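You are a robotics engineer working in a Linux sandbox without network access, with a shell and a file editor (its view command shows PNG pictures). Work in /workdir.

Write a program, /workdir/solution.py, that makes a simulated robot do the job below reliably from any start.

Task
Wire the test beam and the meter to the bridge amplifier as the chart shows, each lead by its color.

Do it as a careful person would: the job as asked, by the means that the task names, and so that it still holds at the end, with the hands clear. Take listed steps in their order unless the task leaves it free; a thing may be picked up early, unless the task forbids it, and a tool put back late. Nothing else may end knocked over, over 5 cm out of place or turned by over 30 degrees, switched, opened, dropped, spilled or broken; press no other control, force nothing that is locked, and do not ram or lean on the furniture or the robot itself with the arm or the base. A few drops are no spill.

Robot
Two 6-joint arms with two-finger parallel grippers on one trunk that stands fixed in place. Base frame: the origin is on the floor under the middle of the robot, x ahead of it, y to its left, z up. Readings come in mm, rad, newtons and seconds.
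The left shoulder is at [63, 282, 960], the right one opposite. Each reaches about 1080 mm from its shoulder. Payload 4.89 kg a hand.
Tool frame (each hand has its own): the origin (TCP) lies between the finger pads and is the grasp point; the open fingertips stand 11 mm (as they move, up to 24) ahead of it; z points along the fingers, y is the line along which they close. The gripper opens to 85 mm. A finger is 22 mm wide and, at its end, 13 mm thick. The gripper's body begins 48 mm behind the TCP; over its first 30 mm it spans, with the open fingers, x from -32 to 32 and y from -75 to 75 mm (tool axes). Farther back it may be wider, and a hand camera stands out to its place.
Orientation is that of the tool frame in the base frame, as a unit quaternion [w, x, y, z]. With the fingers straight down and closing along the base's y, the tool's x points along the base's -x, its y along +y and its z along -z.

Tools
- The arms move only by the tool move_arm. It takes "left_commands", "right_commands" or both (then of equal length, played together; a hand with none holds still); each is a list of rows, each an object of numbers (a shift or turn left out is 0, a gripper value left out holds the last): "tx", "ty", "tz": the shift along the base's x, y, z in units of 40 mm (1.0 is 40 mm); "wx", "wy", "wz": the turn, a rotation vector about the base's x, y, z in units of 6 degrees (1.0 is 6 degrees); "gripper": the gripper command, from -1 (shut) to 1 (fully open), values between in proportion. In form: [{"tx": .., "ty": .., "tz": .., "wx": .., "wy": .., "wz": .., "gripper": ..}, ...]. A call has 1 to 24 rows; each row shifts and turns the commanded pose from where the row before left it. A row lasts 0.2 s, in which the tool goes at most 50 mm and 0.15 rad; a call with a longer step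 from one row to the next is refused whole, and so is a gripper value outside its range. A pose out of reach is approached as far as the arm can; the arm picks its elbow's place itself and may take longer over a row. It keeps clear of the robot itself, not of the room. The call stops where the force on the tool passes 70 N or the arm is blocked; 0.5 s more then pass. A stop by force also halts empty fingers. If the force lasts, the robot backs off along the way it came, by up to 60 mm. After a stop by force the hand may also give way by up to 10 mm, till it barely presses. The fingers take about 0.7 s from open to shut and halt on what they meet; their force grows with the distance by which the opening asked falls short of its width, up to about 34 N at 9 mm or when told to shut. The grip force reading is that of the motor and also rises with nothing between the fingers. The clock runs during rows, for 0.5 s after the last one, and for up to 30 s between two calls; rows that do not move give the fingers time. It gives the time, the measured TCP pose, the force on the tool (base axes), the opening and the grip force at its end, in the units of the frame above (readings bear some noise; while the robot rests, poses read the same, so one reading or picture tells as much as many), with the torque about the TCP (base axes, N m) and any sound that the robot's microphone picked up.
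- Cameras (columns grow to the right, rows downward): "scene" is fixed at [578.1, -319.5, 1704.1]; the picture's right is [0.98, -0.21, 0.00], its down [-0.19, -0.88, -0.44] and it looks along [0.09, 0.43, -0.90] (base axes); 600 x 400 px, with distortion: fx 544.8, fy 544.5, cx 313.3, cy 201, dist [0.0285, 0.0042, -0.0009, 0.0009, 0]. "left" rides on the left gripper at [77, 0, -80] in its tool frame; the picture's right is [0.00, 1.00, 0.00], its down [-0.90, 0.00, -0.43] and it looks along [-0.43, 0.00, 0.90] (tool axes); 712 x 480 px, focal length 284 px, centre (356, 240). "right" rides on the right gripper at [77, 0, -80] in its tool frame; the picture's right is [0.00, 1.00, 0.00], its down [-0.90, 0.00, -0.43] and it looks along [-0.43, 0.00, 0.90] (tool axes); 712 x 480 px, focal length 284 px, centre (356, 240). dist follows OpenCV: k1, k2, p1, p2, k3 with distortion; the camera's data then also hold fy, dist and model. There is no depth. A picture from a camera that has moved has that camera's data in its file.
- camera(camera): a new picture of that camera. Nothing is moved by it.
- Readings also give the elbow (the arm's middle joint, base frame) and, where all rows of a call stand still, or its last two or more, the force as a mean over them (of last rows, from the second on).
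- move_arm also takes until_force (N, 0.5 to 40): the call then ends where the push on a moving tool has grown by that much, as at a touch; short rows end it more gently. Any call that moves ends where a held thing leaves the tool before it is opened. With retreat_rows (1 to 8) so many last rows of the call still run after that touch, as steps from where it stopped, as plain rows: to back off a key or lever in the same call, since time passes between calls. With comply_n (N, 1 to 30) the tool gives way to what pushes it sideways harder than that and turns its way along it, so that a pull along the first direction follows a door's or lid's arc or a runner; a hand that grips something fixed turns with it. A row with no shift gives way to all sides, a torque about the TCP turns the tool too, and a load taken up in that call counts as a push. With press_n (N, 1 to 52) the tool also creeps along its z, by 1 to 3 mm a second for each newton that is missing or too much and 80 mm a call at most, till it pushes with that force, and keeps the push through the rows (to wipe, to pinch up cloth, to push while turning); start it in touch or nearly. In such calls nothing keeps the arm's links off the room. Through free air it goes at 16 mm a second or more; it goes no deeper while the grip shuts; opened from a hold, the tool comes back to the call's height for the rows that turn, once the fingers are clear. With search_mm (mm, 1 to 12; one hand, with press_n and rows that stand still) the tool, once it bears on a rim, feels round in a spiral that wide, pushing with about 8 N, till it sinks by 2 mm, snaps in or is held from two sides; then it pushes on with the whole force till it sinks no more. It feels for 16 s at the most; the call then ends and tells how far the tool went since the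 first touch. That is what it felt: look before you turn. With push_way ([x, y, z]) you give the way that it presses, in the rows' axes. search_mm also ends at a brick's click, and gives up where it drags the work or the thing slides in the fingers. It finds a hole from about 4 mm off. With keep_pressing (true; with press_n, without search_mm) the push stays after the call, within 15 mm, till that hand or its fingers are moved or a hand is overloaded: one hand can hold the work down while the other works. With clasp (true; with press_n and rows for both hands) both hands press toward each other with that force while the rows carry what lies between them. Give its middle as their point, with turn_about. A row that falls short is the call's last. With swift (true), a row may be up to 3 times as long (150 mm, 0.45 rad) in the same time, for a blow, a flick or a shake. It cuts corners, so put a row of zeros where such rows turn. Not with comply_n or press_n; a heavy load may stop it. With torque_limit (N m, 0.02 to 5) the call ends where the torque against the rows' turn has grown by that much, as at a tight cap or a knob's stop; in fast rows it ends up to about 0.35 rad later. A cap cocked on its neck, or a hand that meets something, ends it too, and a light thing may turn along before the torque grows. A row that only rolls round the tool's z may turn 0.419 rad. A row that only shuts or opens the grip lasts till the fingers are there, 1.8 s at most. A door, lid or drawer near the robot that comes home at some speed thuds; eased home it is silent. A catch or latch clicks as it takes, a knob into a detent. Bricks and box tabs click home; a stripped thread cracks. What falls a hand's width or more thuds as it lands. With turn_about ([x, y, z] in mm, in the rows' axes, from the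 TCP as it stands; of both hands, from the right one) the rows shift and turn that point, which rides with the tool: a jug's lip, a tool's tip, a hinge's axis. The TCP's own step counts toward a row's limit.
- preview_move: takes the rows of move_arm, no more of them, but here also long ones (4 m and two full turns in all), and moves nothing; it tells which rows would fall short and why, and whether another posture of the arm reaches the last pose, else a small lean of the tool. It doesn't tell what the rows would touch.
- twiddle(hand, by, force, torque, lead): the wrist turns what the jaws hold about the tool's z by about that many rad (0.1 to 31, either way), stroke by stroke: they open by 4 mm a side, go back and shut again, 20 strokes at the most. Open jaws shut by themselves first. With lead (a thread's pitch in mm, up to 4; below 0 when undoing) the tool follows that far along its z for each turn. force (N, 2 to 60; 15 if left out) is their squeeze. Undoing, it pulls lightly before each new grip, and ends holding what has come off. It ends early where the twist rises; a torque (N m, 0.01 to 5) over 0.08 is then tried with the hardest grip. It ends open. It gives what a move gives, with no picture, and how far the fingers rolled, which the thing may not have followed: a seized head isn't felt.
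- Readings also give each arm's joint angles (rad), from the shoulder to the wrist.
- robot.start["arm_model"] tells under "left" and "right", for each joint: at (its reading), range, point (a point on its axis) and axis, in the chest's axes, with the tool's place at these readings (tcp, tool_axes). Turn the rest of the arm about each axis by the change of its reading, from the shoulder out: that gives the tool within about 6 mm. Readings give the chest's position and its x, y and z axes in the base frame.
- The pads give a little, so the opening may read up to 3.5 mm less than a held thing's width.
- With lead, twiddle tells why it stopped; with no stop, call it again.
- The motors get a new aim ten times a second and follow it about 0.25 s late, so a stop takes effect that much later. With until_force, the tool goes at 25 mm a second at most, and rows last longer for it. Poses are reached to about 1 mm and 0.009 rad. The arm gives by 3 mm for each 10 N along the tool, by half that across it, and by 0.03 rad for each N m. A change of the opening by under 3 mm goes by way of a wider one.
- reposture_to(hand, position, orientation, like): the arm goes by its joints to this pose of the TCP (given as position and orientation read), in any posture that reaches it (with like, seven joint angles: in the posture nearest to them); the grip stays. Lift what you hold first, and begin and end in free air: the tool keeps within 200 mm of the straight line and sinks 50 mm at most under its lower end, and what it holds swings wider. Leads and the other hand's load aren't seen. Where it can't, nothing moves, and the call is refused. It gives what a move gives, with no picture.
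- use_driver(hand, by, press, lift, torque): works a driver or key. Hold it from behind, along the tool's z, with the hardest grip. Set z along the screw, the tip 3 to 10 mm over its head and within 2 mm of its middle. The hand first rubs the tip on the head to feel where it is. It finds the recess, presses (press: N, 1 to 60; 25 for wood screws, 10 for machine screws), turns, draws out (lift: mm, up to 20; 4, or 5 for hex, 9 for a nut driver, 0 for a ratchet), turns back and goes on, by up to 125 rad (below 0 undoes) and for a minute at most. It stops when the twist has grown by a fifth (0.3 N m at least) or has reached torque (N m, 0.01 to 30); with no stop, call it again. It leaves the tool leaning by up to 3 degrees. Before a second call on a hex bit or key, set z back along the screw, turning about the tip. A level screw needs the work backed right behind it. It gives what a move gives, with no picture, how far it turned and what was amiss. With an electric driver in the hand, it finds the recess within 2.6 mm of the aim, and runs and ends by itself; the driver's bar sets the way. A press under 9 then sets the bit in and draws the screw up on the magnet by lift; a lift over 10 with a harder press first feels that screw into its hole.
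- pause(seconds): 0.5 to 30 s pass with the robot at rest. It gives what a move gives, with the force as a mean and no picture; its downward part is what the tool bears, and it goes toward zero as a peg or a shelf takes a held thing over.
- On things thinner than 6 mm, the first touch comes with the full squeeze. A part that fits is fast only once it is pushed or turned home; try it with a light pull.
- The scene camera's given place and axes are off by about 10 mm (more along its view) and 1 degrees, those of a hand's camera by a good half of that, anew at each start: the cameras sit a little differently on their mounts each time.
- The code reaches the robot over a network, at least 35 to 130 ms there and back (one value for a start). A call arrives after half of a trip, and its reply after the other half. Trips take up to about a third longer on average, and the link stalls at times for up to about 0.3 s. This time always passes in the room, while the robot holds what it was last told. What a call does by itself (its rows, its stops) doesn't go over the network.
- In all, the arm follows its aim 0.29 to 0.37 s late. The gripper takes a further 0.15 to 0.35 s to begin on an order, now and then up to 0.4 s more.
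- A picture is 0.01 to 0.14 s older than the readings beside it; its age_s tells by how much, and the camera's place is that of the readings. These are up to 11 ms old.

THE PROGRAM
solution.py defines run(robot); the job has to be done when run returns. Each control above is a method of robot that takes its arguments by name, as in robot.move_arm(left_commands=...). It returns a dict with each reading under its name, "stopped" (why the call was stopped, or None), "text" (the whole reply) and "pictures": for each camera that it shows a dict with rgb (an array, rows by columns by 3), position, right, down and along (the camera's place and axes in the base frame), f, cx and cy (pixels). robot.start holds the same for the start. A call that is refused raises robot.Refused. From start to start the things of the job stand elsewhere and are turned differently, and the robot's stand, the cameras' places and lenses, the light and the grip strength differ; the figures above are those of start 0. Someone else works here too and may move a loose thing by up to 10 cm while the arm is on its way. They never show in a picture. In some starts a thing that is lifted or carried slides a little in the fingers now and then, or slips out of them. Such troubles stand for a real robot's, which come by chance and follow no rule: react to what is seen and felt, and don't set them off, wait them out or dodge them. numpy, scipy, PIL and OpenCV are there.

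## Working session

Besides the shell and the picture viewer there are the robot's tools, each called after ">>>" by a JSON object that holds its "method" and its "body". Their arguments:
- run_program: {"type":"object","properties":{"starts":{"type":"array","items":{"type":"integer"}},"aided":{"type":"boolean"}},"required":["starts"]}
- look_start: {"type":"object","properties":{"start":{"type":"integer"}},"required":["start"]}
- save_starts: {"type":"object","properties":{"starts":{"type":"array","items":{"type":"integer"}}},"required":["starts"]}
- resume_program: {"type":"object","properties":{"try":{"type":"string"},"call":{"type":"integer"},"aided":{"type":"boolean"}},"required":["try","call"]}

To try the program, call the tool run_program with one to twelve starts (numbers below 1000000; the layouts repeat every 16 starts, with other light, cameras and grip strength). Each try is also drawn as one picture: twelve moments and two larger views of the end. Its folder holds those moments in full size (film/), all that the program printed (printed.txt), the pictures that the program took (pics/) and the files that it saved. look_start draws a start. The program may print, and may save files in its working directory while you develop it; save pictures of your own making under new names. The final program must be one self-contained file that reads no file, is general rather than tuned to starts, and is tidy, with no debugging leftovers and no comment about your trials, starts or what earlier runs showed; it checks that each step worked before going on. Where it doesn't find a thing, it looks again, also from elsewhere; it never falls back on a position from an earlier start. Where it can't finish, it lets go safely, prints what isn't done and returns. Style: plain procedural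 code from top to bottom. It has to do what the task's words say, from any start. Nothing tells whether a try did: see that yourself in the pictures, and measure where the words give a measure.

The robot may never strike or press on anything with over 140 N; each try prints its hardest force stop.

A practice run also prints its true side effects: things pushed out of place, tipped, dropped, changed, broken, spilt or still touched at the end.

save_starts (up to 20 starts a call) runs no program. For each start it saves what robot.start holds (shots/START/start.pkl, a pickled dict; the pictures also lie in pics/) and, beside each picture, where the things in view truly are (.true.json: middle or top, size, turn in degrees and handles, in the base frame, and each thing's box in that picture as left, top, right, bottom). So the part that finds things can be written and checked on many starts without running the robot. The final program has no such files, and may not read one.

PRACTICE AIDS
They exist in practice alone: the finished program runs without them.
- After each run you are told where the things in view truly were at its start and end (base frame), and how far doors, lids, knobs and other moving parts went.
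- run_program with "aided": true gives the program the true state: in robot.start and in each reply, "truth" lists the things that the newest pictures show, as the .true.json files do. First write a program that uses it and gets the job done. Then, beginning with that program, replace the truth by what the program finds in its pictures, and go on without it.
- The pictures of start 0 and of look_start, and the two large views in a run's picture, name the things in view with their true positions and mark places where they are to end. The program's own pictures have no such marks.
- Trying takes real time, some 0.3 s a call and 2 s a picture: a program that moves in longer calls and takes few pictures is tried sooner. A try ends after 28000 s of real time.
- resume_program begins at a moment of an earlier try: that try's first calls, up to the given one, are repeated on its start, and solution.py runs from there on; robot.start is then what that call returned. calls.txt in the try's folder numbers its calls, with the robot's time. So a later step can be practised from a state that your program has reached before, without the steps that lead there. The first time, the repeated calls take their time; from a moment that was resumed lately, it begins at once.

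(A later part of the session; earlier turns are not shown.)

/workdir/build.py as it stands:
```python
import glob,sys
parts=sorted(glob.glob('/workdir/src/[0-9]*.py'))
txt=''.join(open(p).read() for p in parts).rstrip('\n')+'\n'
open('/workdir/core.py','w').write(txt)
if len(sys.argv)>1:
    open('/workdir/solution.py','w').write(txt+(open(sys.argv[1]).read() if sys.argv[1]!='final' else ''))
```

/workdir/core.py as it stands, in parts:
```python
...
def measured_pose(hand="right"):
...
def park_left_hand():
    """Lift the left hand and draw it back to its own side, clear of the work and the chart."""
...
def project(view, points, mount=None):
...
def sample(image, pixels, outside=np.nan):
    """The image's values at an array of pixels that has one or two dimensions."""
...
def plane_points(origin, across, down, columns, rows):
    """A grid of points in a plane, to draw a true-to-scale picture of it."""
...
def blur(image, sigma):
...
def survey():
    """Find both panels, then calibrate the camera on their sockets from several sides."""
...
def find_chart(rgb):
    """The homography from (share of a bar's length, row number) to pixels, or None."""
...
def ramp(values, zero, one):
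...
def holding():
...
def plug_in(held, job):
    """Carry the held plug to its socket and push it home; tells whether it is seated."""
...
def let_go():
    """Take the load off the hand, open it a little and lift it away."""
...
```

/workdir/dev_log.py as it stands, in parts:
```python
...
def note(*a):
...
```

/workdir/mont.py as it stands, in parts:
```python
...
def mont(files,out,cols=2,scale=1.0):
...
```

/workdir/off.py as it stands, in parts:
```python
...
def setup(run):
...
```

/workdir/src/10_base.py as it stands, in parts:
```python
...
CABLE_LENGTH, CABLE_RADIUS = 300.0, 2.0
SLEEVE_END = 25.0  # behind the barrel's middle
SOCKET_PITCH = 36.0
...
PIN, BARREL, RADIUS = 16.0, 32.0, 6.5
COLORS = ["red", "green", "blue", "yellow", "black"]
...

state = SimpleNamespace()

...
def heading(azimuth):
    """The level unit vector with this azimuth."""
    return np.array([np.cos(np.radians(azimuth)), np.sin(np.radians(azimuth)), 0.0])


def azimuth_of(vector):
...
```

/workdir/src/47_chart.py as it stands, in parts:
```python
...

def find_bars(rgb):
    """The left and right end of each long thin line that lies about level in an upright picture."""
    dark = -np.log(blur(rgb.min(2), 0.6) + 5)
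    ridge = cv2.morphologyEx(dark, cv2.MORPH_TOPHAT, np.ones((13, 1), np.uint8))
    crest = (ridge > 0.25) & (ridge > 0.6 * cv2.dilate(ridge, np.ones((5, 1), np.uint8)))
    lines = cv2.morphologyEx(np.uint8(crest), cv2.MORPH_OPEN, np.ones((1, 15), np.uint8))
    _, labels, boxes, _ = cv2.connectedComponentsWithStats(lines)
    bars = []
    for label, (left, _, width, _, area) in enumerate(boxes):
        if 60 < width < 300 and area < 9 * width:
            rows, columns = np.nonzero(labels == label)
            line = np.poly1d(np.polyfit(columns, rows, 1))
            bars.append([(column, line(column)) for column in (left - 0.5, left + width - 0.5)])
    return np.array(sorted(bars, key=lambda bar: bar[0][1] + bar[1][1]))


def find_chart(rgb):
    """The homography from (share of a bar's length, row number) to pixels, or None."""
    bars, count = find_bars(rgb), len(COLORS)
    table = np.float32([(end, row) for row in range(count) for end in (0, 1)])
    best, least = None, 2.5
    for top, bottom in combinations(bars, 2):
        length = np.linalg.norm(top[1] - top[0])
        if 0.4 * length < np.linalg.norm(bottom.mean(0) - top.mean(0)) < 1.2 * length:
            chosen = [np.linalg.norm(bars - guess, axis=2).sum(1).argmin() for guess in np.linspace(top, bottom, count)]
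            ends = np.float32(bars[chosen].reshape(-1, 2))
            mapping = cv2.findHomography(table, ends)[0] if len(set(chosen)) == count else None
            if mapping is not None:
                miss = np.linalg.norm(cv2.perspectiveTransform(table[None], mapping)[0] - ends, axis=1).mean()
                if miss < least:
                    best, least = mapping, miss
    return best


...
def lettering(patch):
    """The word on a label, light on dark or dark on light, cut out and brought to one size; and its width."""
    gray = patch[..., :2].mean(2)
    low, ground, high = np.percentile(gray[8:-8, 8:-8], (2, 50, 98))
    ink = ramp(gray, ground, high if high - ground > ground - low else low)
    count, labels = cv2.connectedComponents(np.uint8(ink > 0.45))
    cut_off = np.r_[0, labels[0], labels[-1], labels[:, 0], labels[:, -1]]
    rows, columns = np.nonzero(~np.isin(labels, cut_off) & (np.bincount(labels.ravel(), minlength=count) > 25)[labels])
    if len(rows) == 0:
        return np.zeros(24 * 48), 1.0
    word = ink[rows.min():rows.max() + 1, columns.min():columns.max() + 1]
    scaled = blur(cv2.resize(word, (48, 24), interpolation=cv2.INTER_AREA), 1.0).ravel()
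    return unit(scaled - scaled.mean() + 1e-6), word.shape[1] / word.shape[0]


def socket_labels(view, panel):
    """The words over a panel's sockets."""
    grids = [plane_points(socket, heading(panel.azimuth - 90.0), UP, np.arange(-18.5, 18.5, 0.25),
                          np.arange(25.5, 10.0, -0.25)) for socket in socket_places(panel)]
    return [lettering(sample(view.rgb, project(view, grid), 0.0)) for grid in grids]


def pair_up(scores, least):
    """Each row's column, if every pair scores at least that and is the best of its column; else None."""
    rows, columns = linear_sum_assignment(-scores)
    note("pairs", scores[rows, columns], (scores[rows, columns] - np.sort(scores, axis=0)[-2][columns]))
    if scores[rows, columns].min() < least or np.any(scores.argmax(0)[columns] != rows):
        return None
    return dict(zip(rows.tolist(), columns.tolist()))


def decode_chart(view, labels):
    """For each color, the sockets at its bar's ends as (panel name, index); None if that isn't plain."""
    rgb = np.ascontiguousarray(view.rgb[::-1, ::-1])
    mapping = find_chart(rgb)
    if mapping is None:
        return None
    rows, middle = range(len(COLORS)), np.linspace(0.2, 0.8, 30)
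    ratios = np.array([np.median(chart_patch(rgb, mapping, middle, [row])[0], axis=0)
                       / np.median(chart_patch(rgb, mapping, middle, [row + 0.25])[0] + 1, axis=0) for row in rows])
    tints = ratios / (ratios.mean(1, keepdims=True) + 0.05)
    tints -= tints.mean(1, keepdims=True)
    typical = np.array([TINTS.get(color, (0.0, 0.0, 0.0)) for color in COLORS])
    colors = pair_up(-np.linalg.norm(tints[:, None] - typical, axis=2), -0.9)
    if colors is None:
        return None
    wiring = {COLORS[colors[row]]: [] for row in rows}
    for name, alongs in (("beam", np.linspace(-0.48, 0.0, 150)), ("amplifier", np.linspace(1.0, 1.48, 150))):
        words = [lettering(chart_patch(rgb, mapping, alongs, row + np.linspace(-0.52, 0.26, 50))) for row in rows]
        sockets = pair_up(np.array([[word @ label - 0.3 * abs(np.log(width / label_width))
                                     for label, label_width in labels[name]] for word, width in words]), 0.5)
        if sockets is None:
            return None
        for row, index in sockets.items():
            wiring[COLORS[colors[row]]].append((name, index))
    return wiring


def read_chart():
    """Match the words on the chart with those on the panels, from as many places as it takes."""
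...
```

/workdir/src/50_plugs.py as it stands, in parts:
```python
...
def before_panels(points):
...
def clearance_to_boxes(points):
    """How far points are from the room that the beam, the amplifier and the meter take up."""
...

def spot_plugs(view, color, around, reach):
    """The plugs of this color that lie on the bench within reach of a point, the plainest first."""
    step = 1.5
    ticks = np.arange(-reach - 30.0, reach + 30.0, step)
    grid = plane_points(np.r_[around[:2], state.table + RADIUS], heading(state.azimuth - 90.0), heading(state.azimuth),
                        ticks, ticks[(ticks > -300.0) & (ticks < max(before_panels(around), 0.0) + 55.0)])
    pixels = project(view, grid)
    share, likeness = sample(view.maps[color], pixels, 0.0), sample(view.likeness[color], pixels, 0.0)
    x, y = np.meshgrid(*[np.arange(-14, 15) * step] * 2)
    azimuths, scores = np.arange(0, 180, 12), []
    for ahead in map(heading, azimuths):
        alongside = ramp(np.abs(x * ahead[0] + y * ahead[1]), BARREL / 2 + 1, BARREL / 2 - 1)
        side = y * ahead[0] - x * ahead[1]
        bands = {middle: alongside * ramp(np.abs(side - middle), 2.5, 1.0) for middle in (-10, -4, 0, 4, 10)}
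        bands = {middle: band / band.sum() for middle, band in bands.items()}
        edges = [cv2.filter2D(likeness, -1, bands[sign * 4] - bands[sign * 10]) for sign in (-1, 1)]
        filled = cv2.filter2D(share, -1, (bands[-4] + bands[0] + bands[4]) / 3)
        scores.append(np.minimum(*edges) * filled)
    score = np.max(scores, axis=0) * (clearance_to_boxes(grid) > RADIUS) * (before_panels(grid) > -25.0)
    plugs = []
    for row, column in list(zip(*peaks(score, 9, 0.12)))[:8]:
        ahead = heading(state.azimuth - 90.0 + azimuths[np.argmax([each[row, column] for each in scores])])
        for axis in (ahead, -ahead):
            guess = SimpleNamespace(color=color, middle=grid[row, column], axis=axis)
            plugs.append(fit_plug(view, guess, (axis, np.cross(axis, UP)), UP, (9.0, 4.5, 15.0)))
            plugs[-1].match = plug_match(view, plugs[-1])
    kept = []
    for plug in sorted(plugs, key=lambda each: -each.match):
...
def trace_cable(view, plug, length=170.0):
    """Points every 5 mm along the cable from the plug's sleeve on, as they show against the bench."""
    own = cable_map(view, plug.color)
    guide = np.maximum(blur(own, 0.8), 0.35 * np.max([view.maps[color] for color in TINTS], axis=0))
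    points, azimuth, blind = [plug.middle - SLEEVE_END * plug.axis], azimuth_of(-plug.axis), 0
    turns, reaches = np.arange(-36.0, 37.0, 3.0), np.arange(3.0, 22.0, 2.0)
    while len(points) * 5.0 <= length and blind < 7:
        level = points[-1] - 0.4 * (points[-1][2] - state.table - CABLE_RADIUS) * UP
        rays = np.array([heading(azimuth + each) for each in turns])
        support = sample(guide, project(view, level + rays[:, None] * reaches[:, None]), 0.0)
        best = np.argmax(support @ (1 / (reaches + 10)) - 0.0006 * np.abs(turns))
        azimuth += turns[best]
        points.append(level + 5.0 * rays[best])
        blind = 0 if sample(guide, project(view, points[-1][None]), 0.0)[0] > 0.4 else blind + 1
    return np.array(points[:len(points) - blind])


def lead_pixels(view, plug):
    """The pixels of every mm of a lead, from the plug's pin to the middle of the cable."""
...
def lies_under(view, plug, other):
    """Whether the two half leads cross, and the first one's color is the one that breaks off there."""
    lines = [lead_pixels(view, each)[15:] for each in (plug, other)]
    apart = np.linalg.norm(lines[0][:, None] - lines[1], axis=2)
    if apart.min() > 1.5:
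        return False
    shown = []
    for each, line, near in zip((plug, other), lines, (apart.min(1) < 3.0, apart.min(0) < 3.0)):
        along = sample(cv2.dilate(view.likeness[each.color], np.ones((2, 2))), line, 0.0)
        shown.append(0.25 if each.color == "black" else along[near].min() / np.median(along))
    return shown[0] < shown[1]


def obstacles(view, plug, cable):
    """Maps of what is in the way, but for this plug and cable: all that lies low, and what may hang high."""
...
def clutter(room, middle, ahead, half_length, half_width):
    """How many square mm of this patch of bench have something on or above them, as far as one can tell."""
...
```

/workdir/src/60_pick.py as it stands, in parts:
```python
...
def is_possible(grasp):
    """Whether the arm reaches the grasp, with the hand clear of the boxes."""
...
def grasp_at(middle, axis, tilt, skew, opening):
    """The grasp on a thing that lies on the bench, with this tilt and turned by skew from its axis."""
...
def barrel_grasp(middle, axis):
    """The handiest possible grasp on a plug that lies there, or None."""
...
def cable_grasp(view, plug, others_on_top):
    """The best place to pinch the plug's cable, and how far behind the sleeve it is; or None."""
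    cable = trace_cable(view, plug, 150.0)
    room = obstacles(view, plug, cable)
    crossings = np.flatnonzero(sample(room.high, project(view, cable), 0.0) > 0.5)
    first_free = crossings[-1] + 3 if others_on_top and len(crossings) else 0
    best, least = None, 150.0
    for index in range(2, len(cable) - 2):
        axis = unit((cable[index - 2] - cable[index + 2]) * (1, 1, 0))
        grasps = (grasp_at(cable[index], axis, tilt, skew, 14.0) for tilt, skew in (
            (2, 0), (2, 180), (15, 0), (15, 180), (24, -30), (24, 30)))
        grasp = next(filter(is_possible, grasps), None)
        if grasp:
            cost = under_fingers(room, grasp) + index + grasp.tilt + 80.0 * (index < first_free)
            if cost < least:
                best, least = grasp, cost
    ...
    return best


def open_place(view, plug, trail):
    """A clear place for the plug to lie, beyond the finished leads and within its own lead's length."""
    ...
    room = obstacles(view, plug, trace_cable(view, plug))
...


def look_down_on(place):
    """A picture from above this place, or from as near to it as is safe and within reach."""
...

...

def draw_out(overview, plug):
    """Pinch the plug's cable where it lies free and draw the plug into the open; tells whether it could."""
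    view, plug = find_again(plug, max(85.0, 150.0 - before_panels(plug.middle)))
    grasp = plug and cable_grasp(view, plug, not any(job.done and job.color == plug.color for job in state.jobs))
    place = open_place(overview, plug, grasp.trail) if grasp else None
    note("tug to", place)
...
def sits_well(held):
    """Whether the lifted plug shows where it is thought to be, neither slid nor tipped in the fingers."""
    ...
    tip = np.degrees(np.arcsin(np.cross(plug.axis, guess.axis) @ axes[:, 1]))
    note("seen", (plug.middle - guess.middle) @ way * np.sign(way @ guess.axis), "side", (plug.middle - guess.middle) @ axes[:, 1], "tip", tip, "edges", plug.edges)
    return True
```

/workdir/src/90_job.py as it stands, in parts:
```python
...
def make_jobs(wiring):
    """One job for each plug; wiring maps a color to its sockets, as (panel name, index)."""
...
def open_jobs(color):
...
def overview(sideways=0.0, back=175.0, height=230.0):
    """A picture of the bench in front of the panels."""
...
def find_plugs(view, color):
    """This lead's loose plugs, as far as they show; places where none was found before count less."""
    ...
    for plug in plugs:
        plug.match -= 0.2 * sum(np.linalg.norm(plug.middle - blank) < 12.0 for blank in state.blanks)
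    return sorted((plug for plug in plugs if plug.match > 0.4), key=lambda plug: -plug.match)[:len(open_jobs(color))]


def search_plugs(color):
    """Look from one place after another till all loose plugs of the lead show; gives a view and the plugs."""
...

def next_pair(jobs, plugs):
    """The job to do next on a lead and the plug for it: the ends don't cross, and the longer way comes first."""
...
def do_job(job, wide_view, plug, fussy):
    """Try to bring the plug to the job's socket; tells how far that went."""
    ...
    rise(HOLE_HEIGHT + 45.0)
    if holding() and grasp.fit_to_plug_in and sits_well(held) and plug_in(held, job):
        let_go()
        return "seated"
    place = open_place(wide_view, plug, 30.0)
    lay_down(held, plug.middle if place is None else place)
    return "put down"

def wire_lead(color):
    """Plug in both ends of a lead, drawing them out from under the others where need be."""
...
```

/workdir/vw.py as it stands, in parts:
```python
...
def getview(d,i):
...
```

View /workdir/v/m.png

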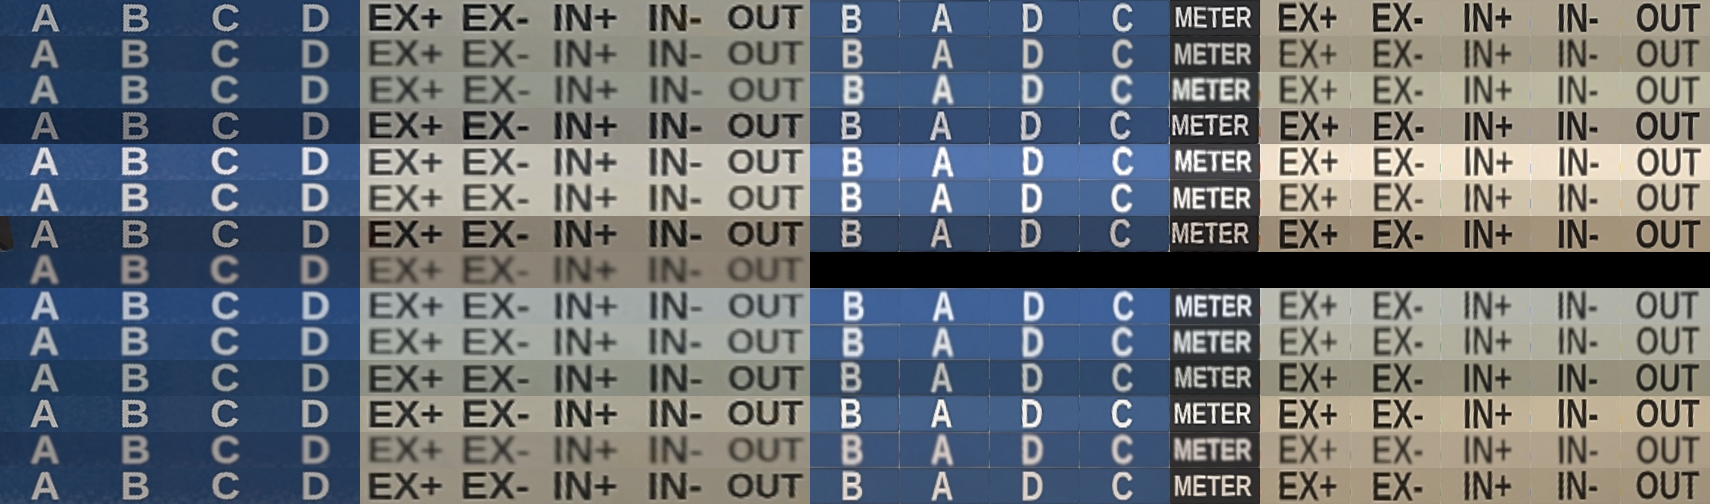

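```bash
cd /workdir && python3 - <<'E'
p='src/47_chart.py'; s=open(p).read()
s=s.replace('''def find_bars(rgb):
    """The left and right end of each long thin line that lies about level in an upright picture."""''','''def find_bars(rgb, thickness):
    """The left and right end of each long line under this thickness that lies about level in the picture."""''')
s=s.replace('np.ones((13, 1), np.uint8)','np.ones((thickness, 1), np.uint8)')
s=s.replace('''    return np.array(sorted(bars, key=lambda bar: bar[0][1] + bar[1][1]))
''','''    return bars
''')
s=s.replace('''    bars, count = find_bars(rgb), len(COLORS)
''','''    bars = np.array(sorted(find_bars(rgb, 9) + find_bars(rgb, 13), key=lambda bar: bar[0][1] + bar[1][1]))
    count = len(COLORS)
''')
s=s.replace('np.linspace(1.0, 1.48, 150)','np.linspace(1.0, 1.52, 162)').replace('np.arange(-18.5, 18.5, 0.25)','np.arange(-19.0, 19.0, 0.25)')
open(p,'w').write(s)

p='src/50_plugs.py'; s=open(p).read()
s=s.replace('''        shown.append(0.25 if each.color == "black" else along[near].min() / np.median(along))''','''        shown.append(along[near].min() / np.median(along))''')
s=s.replace('''    lines = [lead_pixels(view, each)[15:] for each in (plug, other)]
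''','''    lines = [each.line[15:] for each in (plug, other)]
''')
s=s.replace('''def spot_plugs(''','''def bench_depth(view):
    """How far the bench reaches in front of the panels, as far as this picture shows."""
    distances = np.arange(150.0, 340.0, 2.0)
    grid = plane_points(np.r_[state.middle[:2], state.table], heading(state.azimuth - 90.0), -heading(state.azimuth),
                        np.arange(-200.0, 200.0, 4.0), distances)
    colors = np.median(sample(np.log(view.rgb + 5), project(view, grid)), axis=1)
    steps = np.nan_to_num(np.linalg.norm(colors[4:] - colors[:-4], axis=1))
    return distances[2 + steps.argmax()] if steps.max() > 0.1 else distances[-1]


def spot_plugs(''')
s=s.replace('''    step = 1.5
    ticks = np.arange(-reach - 30.0, reach + 30.0, step)
    grid = plane_points(np.r_[around[:2], state.table + RADIUS], heading(state.azimuth - 90.0), heading(state.azimuth),
                        ticks, ticks[(ticks > -300.0) & (ticks < max(before_panels(around), 0.0) + 55.0)])
''','''    step = 1.5
    ticks = np.arange(-reach - 30.0, reach + 30.0, step)
    distances = before_panels(around) - ticks
    grid = plane_points(np.r_[around[:2], state.table + RADIUS], heading(state.azimuth - 90.0), heading(state.azimuth),
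                        ticks, ticks[(distances > -55.0) & (distances < state.depth + 25.0)])
''')
s=s.replace('''    score = np.max(scores, axis=0) * (clearance_to_boxes(grid) > RADIUS) * (before_panels(grid) > -25.0)
''','''    on_bench = (before_panels(grid) > -25.0) & (before_panels(grid) < state.depth) & (clearance_to_boxes(grid) > RADIUS)
    score = np.max(scores, axis=0) * on_bench
''')
s=s.replace('''        rays = np.array([heading(azimuth + each) for each in turns])
''','''        rays = heading(azimuth + turns)
''')
open(p,'w').write(s)

p='src/10_base.py'; s=open(p).read()
s=s.replace('''    return np.array([np.cos(np.radians(azimuth)), np.sin(np.radians(azimuth)), 0.0])''','''    angle = np.radians(azimuth)
    return np.array([np.cos(angle), np.sin(angle), 0.0 * angle]).T''')
open(p,'w').write(s)

p='src/60_pick.py'; s=open(p).read()
a=s.index('def open_place('); b=s.index('def look_down_on(')
s=s[:a]+'''def open_place(view, plug, trail, farthest):
    """A clear place for the plug, beyond the finished leads if the bench and its own lead's length allow."""
    ahead, across = heading(state.azimuth), heading(state.azimuth - 90.0)
    room = obstacles(view, plug, trace_cable(view, plug))
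    ties = [job.socket - (BARREL / 2 + SLEEVE_END) * job.inward for job in state.jobs
            if job.done and job.color == plug.color]
    places = []
    for distance in np.arange(min(farthest, CLEAR_OF_LEADS, state.depth - SLEEVE_END - trail + 35.0), 95.0, -15.0):
        for sideways in np.arange(-96.0, 97.0, 12.0):
            place = plug.middle + (before_panels(plug.middle) - distance) * ahead + sideways * across
            held_at = place - (SLEEVE_END + trail) * ahead
            if (np.linalg.norm(place - plug.middle) > 25.0
                    and all(np.linalg.norm(held_at - tie) < CABLE_LENGTH - trail - 35.0 for tie in ties)):
                cost = clutter(room, place, ahead, 30.0, 28.0) + 1.5 * abs(sideways) - 2.0 * distance
                places.append((cost, place))
    for _, place in sorted(places, key=lambda each: each[0]):
        if is_possible(grasp_at(place, ahead, 15, 0, 21.0)):
            return place
    return None


'''+s[b:]
s=s.replace('''def draw_out(overview, plug):
    """Pinch the plug's cable where it lies free and draw the plug into the open; tells whether it could."""
''','''def draw_out(wide_view, plug, lead):
    """Pinch the plug's cable where it lies free and draw the plug into the open; tells whether it could.

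    The lead's other plug may follow, and is not to come near the bench's edge.
    """
    farthest = before_panels(plug.middle) + state.depth - 45.0 - max(before_panels(each.middle) for each in lead)
''')
s=s.replace('open_place(overview, plug, grasp.trail)','open_place(wide_view, plug, grasp.trail, farthest)')
s=s.replace('''    for index in range(2, len(cable) - 2):
''','''    for index in range(2, len(cable) - 2):
        if before_panels(cable[index]) > state.depth - 15.0:
            break
''')
s=s.replace('''"edges", plug.edges)
    return True''','''"edges", plug.edges)
    return abs(tip + 1.5) < 7.0 and abs((plug.middle - guess.middle) @ way) < 3.0''')
open(p,'w').write(s)

p='src/10_base.py'; s=open(p).read()
s=s.replace('''SLEEVE_END = 25.0''','''CLEAR_OF_LEADS = 190.0  # a plug this far from the panels lies beyond the leads that hang from them
SLEEVE_END = 25.0''')
open(p,'w').write(s)

p='src/90_job.py'; s=open(p).read()
s=s.replace('''        plug.match -= 0.2 * sum(np.linalg.norm(plug.middle - blank) < 12.0 for blank in state.blanks)
''','''        plug.match -= 0.15 * sum(np.linalg.norm(plug.middle - blank) < 12.0 for blank in state.blanks)
        plug.line = lead_pixels(view, plug)
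''')
a=s.index('def search_plugs('); b=s.index('def next_pair(')
s=s[:a]+'''def search_plugs(color, view, plugs):
    """Look from other places till all loose plugs of the lead show; gives the best view and its plugs."""
    for place in ((-150.0, 130.0, 170.0), (150.0, 130.0, 170.0), (0.0, 230.0, 130.0), (0.0, 40.0, 200.0),
                  (-220.0, 220.0, 200.0), (220.0, 220.0, 200.0)):
        if len(plugs) == len(open_jobs(color)):
            break
        other_view = overview(*place)
        found = find_plugs(other_view, color)
        if len(found) > len(plugs):
            view, plugs = other_view, found
    return view, plugs


def drawback(view, color, leads):
    """What speaks against working on this lead now; leads holds the loose plugs by color."""
    across = heading(state.azimuth - 90.0)
    others = [plug for plugs in leads.values() for plug in plugs if plug.color != color]
    on_top = {other.color for other in others for plug in leads[color] if lies_under(view, plug, other)}
    ends = [job.socket @ across for job in state.jobs if job.color == color]
    to_be_covered = [other for other in others if before_panels(other.middle) < CLEAR_OF_LEADS - 25.0
                     and min(ends) - 30.0 < other.middle @ across < max(ends) + 30.0]
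    near_edge = len(open_jobs(color)) == 2 and any(before_panels(plug.middle) > state.depth - 45.0
                                                   for plug in leads[color])
    return (20.0 * len(on_top) + len(to_be_covered) + 4.5 * (len(ends) == 1) - 10.0 * near_edge
            - 6.0 * (len(open_jobs(color)) < len(ends)) - 3.0 * (state.steps[color] > 0)
            + 4.0 * max(state.steps[color] - 6, 0))


def is_buried(view, plug):
    """Whether a finished lead hangs over the plug or its cable, or keeps the hand from it."""
    room = obstacles(view, plug, trace_cable(view, plug, 10.0))
    return sample(room.high, plug.line[:150], 0.0).max() > 0.7 or barrel_grasp(plug.middle, plug.axis) is None


'''+s[b:]
s=s.replace('''    if holding() and grasp.fit_to_plug_in and sits_well(held) and plug_in(held, job):
        let_go()
        return "seated"
    place = open_place(wide_view, plug, 30.0)
''','''    if holding() and grasp.fit_to_plug_in and (sits_well(held) or state.steps[job.color] > 6) and plug_in(held, job):
        let_go()
        return "seated"
    place = open_place(wide_view, plug, 30.0, CLEAR_OF_LEADS - 15.0)
''')
a=s.index('def wire_lead(')
s=s[:a]+'''def advance(color, view, plugs):
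    """One step on a lead: draw a plug out from under the others, or bring one to its socket."""
    jobs = open_jobs(color)
    view, plugs = search_plugs(color, view, plugs)
    note("lead", color, [(plug.middle[:2], azimuth_of(plug.axis), plug.match) for plug in plugs])
    if not plugs:
        state.steps[color] += 3
        return
    if len(jobs) == 2 and state.steps[color] <= 3:
        for plug in plugs:
            if is_buried(view, plug) and draw_out(view, plug, plugs):
                return
    job, plug = next_pair(jobs, plugs)
    outcome = do_job(job, view, plug, fussy=state.steps[color] % 3 != 0)
    if outcome == "hemmed in" and not draw_out(view, plug, plugs):
        outcome = do_job(job, view, plug, fussy=False)
    note("outcome", color, job.panel, outcome)
    job.done = outcome == "seated"


def wire_leads():
    """Look at the bench, take the most promising step, and so on till all is done or tried enough."""
    while colors := [color for color in state.steps if open_jobs(color) and state.steps[color] < MOST_STEPS]:
        view = overview()
        leads = {color: find_plugs(view, color) for color in colors}
        costs = [drawback(view, color, leads) for color in colors]
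        color = colors[np.argmin(costs)]
        note("leads", colors, costs)
        state.steps[color] += 1
        advance(color, view, leads[color])


def run(robot):
    state.robot, state.reply = robot, robot.start
    state.aim, state.aim_count = measured_pose(), 4
    park_left_hand()
    if not survey():
        print("Not done: the sockets were not found.")
        return
    state.middle = np.mean([panel.middle for panel in state.panels.values()], axis=0)
    state.azimuth = np.mean([panel.azimuth for panel in state.panels.values()])
    wiring = read_chart()
    if not wiring:
        print("Not done: the chart could not be read.")
        return
    state.jobs, state.blanks, state.steps = make_jobs(wiring), [], dict.fromkeys(wiring, 0)
    state.depth = bench_depth(overview())
    note("wiring", wiring, "depth", state.depth)
    wire_leads()
    for panel in state.panels.values():
        look_down_on(panel.middle - 70.0 * heading(state.azimuth))
    overview()
    print("Not done:", [(job.color, job.panel) for job in state.jobs if not job.done])
'''
open(p,'w').write(s)
p='src/10_base.py'; s=open(p).read()
s=s.replace('''state = SimpleNamespace()''','''MOST_STEPS = 15  # on one lead, before it is given up

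state = SimpleNamespace()''')
open(p,'w').write(s)
E
sed -i 's/return d$/state.depth=330.; return d/' off.py
python3 build.py dev_log.py && python3 t14.py && python3 - <<'E'
from off import *
from vw import getview
for r in sorted(glob.glob('runs/011*')):
    d=setup(r); print(r,[bench_depth(getview(d,i)) for i in (9,len(d['data'])-1)])
E
```

```text
runs/007_start16 red10 bla01 gre32 blu23 yel4 ['-0.20/0.34', '0.91/0.26', '0.93/0.59']
runs/007_start17 red10 bla01 gre32 blu23 yel4 ['-0.19/0.35', '0.96/0.31', '0.92/0.51']
runs/008_start18 red10 bla01 gre32 blu23 yel4 ['-0.25/0.36', '0.93/0.28', '0.93/0.51']
runs/008_start19 red10 bla01 gre32 blu23 yel4 ['-0.21/0.33', '0.93/0.30', '0.94/0.53']
runs/008_start20 red10 bla01 gre32 blu23 yel4 ['-0.14/0.39', '0.91/0.25', '0.93/0.54']
runs/008_start21 red10 bla01 gre32 blu23 yel4 ['-0.16/0.37', '0.94/0.33', '0.94/0.59']
runs/008_start22 red10 bla01 gre32 blu23 yel4 ['-0.21/0.34', '0.94/0.28', '0.95/0.56']
runs/008_start23 None ['-0.48/0.17', '-0.04/-0.10']
runs/008_start24 red10 bla01 gre32 blu23 yel4 ['-0.23/0.34', '0.93/0.30', '0.89/0.53']
runs/008_start25 red10 bla01 gre32 blu23 yel4 ['-0.26/0.34', '0.91/0.28', '0.90/0.48']
runs/008_start26 red10 bla01 gre32 blu23 yel4 ['-0.20/0.34', '0.93/0.32', '0.93/0.54']
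runs/008_start27 red10 bla01 gre32 blu23 yel4 ['-0.19/0.35', '0.93/0.28', '0.94/0.62']
runs/008_start28 red10 bla01 gre32 blu23 yel4 ['-0.20/0.37', '0.91/0.31', '0.88/0.46']
runs/008_start30 red10 bla01 gre32 blu23 yel4 ['-0.20/0.35', '0.91/0.25', '0.93/0.57']
runs/011_start1 [np.float64(268.0), np.float64(268.0)]
runs/011_start10 [np.float64(272.0), np.float64(266.0)]
runs/011_start11 [np.float64(270.0), np.float64(266.0)]
runs/011_start14 [np.float64(270.0), np.float64(268.0)]
runs/011_start3 [np.float64(270.0), np.float64(270.0)]
runs/011_start7 [np.float64(268.0), np.float64(270.0)]
```

```bash
cd /workdir && python3 - <<'E'
from off import *
from mont import mont
d=setup('runs/008_start23'); rgb=np.ascontiguousarray(d['data'][0]['pic']['rgb'][::-1,::-1].astype(np.float32))
for t in (7,9,11,13): print(t,[b for b in np.round(find_bars(rgb,t)).reshape(-1,4).tolist() if 200<b[0]<320 and 190<b[1]<310])
m=find_chart(rgb); print(cv2.perspectiveTransform(np.float32([[(e,r) for r in range(5) for e in (0,1)]]),m).round().reshape(-1,4))
dark=-np.log(blur(rgb.min(2),.6)+5); ims=[np.uint8(rgb[170:320,220:480,::-1])]
for t in (9,13): ims.append(cv2.cvtColor(np.uint8(np.clip(cv2.morphologyEx(dark,cv2.MORPH_TOPHAT,np.ones((t,1),np.uint8))[170:320,220:480]*255,0,255)),cv2.COLOR_GRAY2BGR))
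mont(ims,'v/m.png',3,2)
E
```

```text
7 [[298.0, 211.0, 406.0, 212.0], [296.0, 230.0, 408.0, 230.0], [294.0, 250.0, 410.0, 250.0], [292.0, 271.0, 410.0, 270.0], [292.0, 292.0, 412.0, 292.0]]
9 [[298.0, 211.0, 406.0, 212.0], [296.0, 230.0, 408.0, 230.0], [294.0, 250.0, 410.0, 250.0], [292.0, 271.0, 410.0, 270.0], [292.0, 292.0, 412.0, 292.0]]
11 [[298.0, 211.0, 406.0, 212.0], [296.0, 230.0, 408.0, 230.0], [294.0, 250.0, 410.0, 250.0], [292.0, 271.0, 410.0, 270.0], [292.0, 292.0, 412.0, 292.0]]
13 [[278.0, 210.0, 406.0, 212.0], [294.0, 230.0, 408.0, 230.0], [294.0, 249.0, 410.0, 249.0], [292.0, 271.0, 410.0, 270.0], [292.0, 292.0, 412.0, 292.0]]
[[297. 211. 406. 211.]
 [296. 230. 408. 230.]
 [294. 250. 409. 250.]
 [293. 270. 411. 270.]
 [291. 292. 412. 292.]]
```

View /workdir/v/m.png

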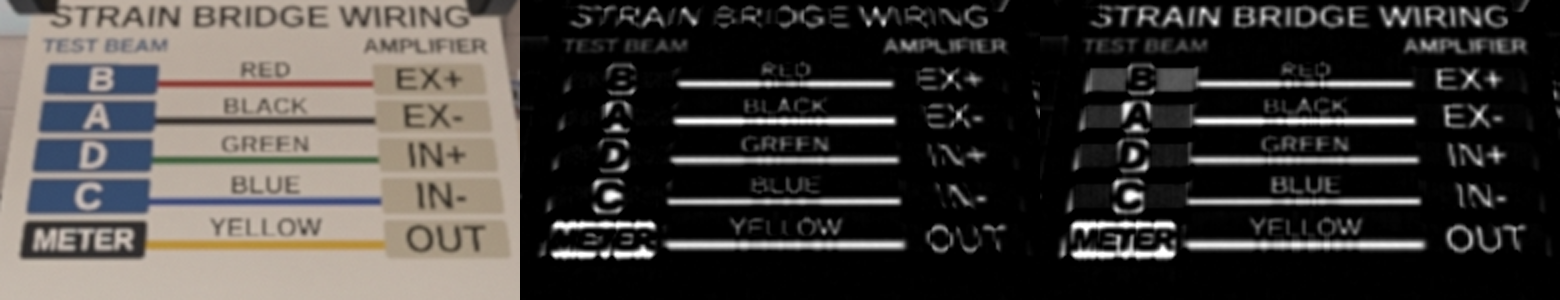

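```bash
cd /workdir && python3 - <<'E'
p='src/47_chart.py'; s=open(p).read()
s=s.replace('''    ink = ramp(gray, ground, high if high - ground > ground - low else low)
''','''    ink = (gray - ground) / (max(high - ground, low - ground, key=abs) + 1e-6)
    ink = np.clip(ink - np.percentile(ink, 20, axis=1, keepdims=True).clip(0.0), 0.0, 1.0)
''')
s=s.replace("cut_off = np.r_[0, labels[0], labels[-1], labels[:, 0], labels[:, -1]]","cut_off = np.r_[0, labels[:, 0], labels[:, -1]]")
s=s.replace("""    rows, columns = np.nonzero(~np.isin(labels, cut_off) & (np.bincount(labels.ravel(), minlength=count) > 25)[labels])
""","""    rows, columns = np.nonzero(np.isin(labels, np.setdiff1d(labels[15:-12], cut_off)))
""").replace("    count, labels = cv2.connectedComponents(","    _, labels = cv2.connectedComponents(")
open(p,'w').write(s)
E
python3 build.py dev_log.py && python3 t14.py
```

```text
runs/007_start16 red10 bla01 gre32 blu23 yel4 ['-0.20/0.34', '0.91/0.26', '0.93/0.59']
runs/007_start17 red10 bla01 gre32 blu23 yel4 ['-0.19/0.35', '0.96/0.31', '0.92/0.51']
runs/008_start18 red10 bla01 gre32 blu23 yel4 ['-0.25/0.36', '0.93/0.28', '0.93/0.51']
runs/008_start19 red10 bla01 gre32 blu23 yel4 ['-0.21/0.33', '0.93/0.30', '0.94/0.53']
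runs/008_start20 red10 bla01 gre32 blu23 yel4 ['-0.14/0.39', '0.91/0.25', '0.93/0.54']
runs/008_start21 red10 bla01 gre32 blu23 yel4 ['-0.16/0.37', '0.94/0.33', '0.94/0.59']
runs/008_start22 red10 bla01 gre32 blu23 yel4 ['-0.21/0.34', '0.94/0.28', '0.95/0.56']
runs/008_start23 red10 bla01 gre32 blu23 yel4 ['-0.48/0.17', '0.77/0.18', '0.83/0.36']
runs/008_start24 red10 bla01 gre32 blu23 yel4 ['-0.23/0.34', '0.93/0.30', '0.89/0.53']
runs/008_start25 red10 bla01 gre32 blu23 yel4 ['-0.26/0.34', '0.91/0.28', '0.90/0.48']
runs/008_start26 red10 bla01 gre32 blu23 yel4 ['-0.20/0.34', '0.93/0.32', '0.93/0.54']
runs/008_start27 red10 bla01 gre32 blu23 yel4 ['-0.19/0.35', '0.93/0.28', '0.94/0.62']
runs/008_start28 red10 bla01 gre32 blu23 yel4 ['-0.20/0.37', '0.91/0.31', '0.88/0.46']
runs/008_start30 red10 bla01 gre32 blu23 yel4 ['-0.20/0.35', '0.91/0.25', '0.93/0.57']
```

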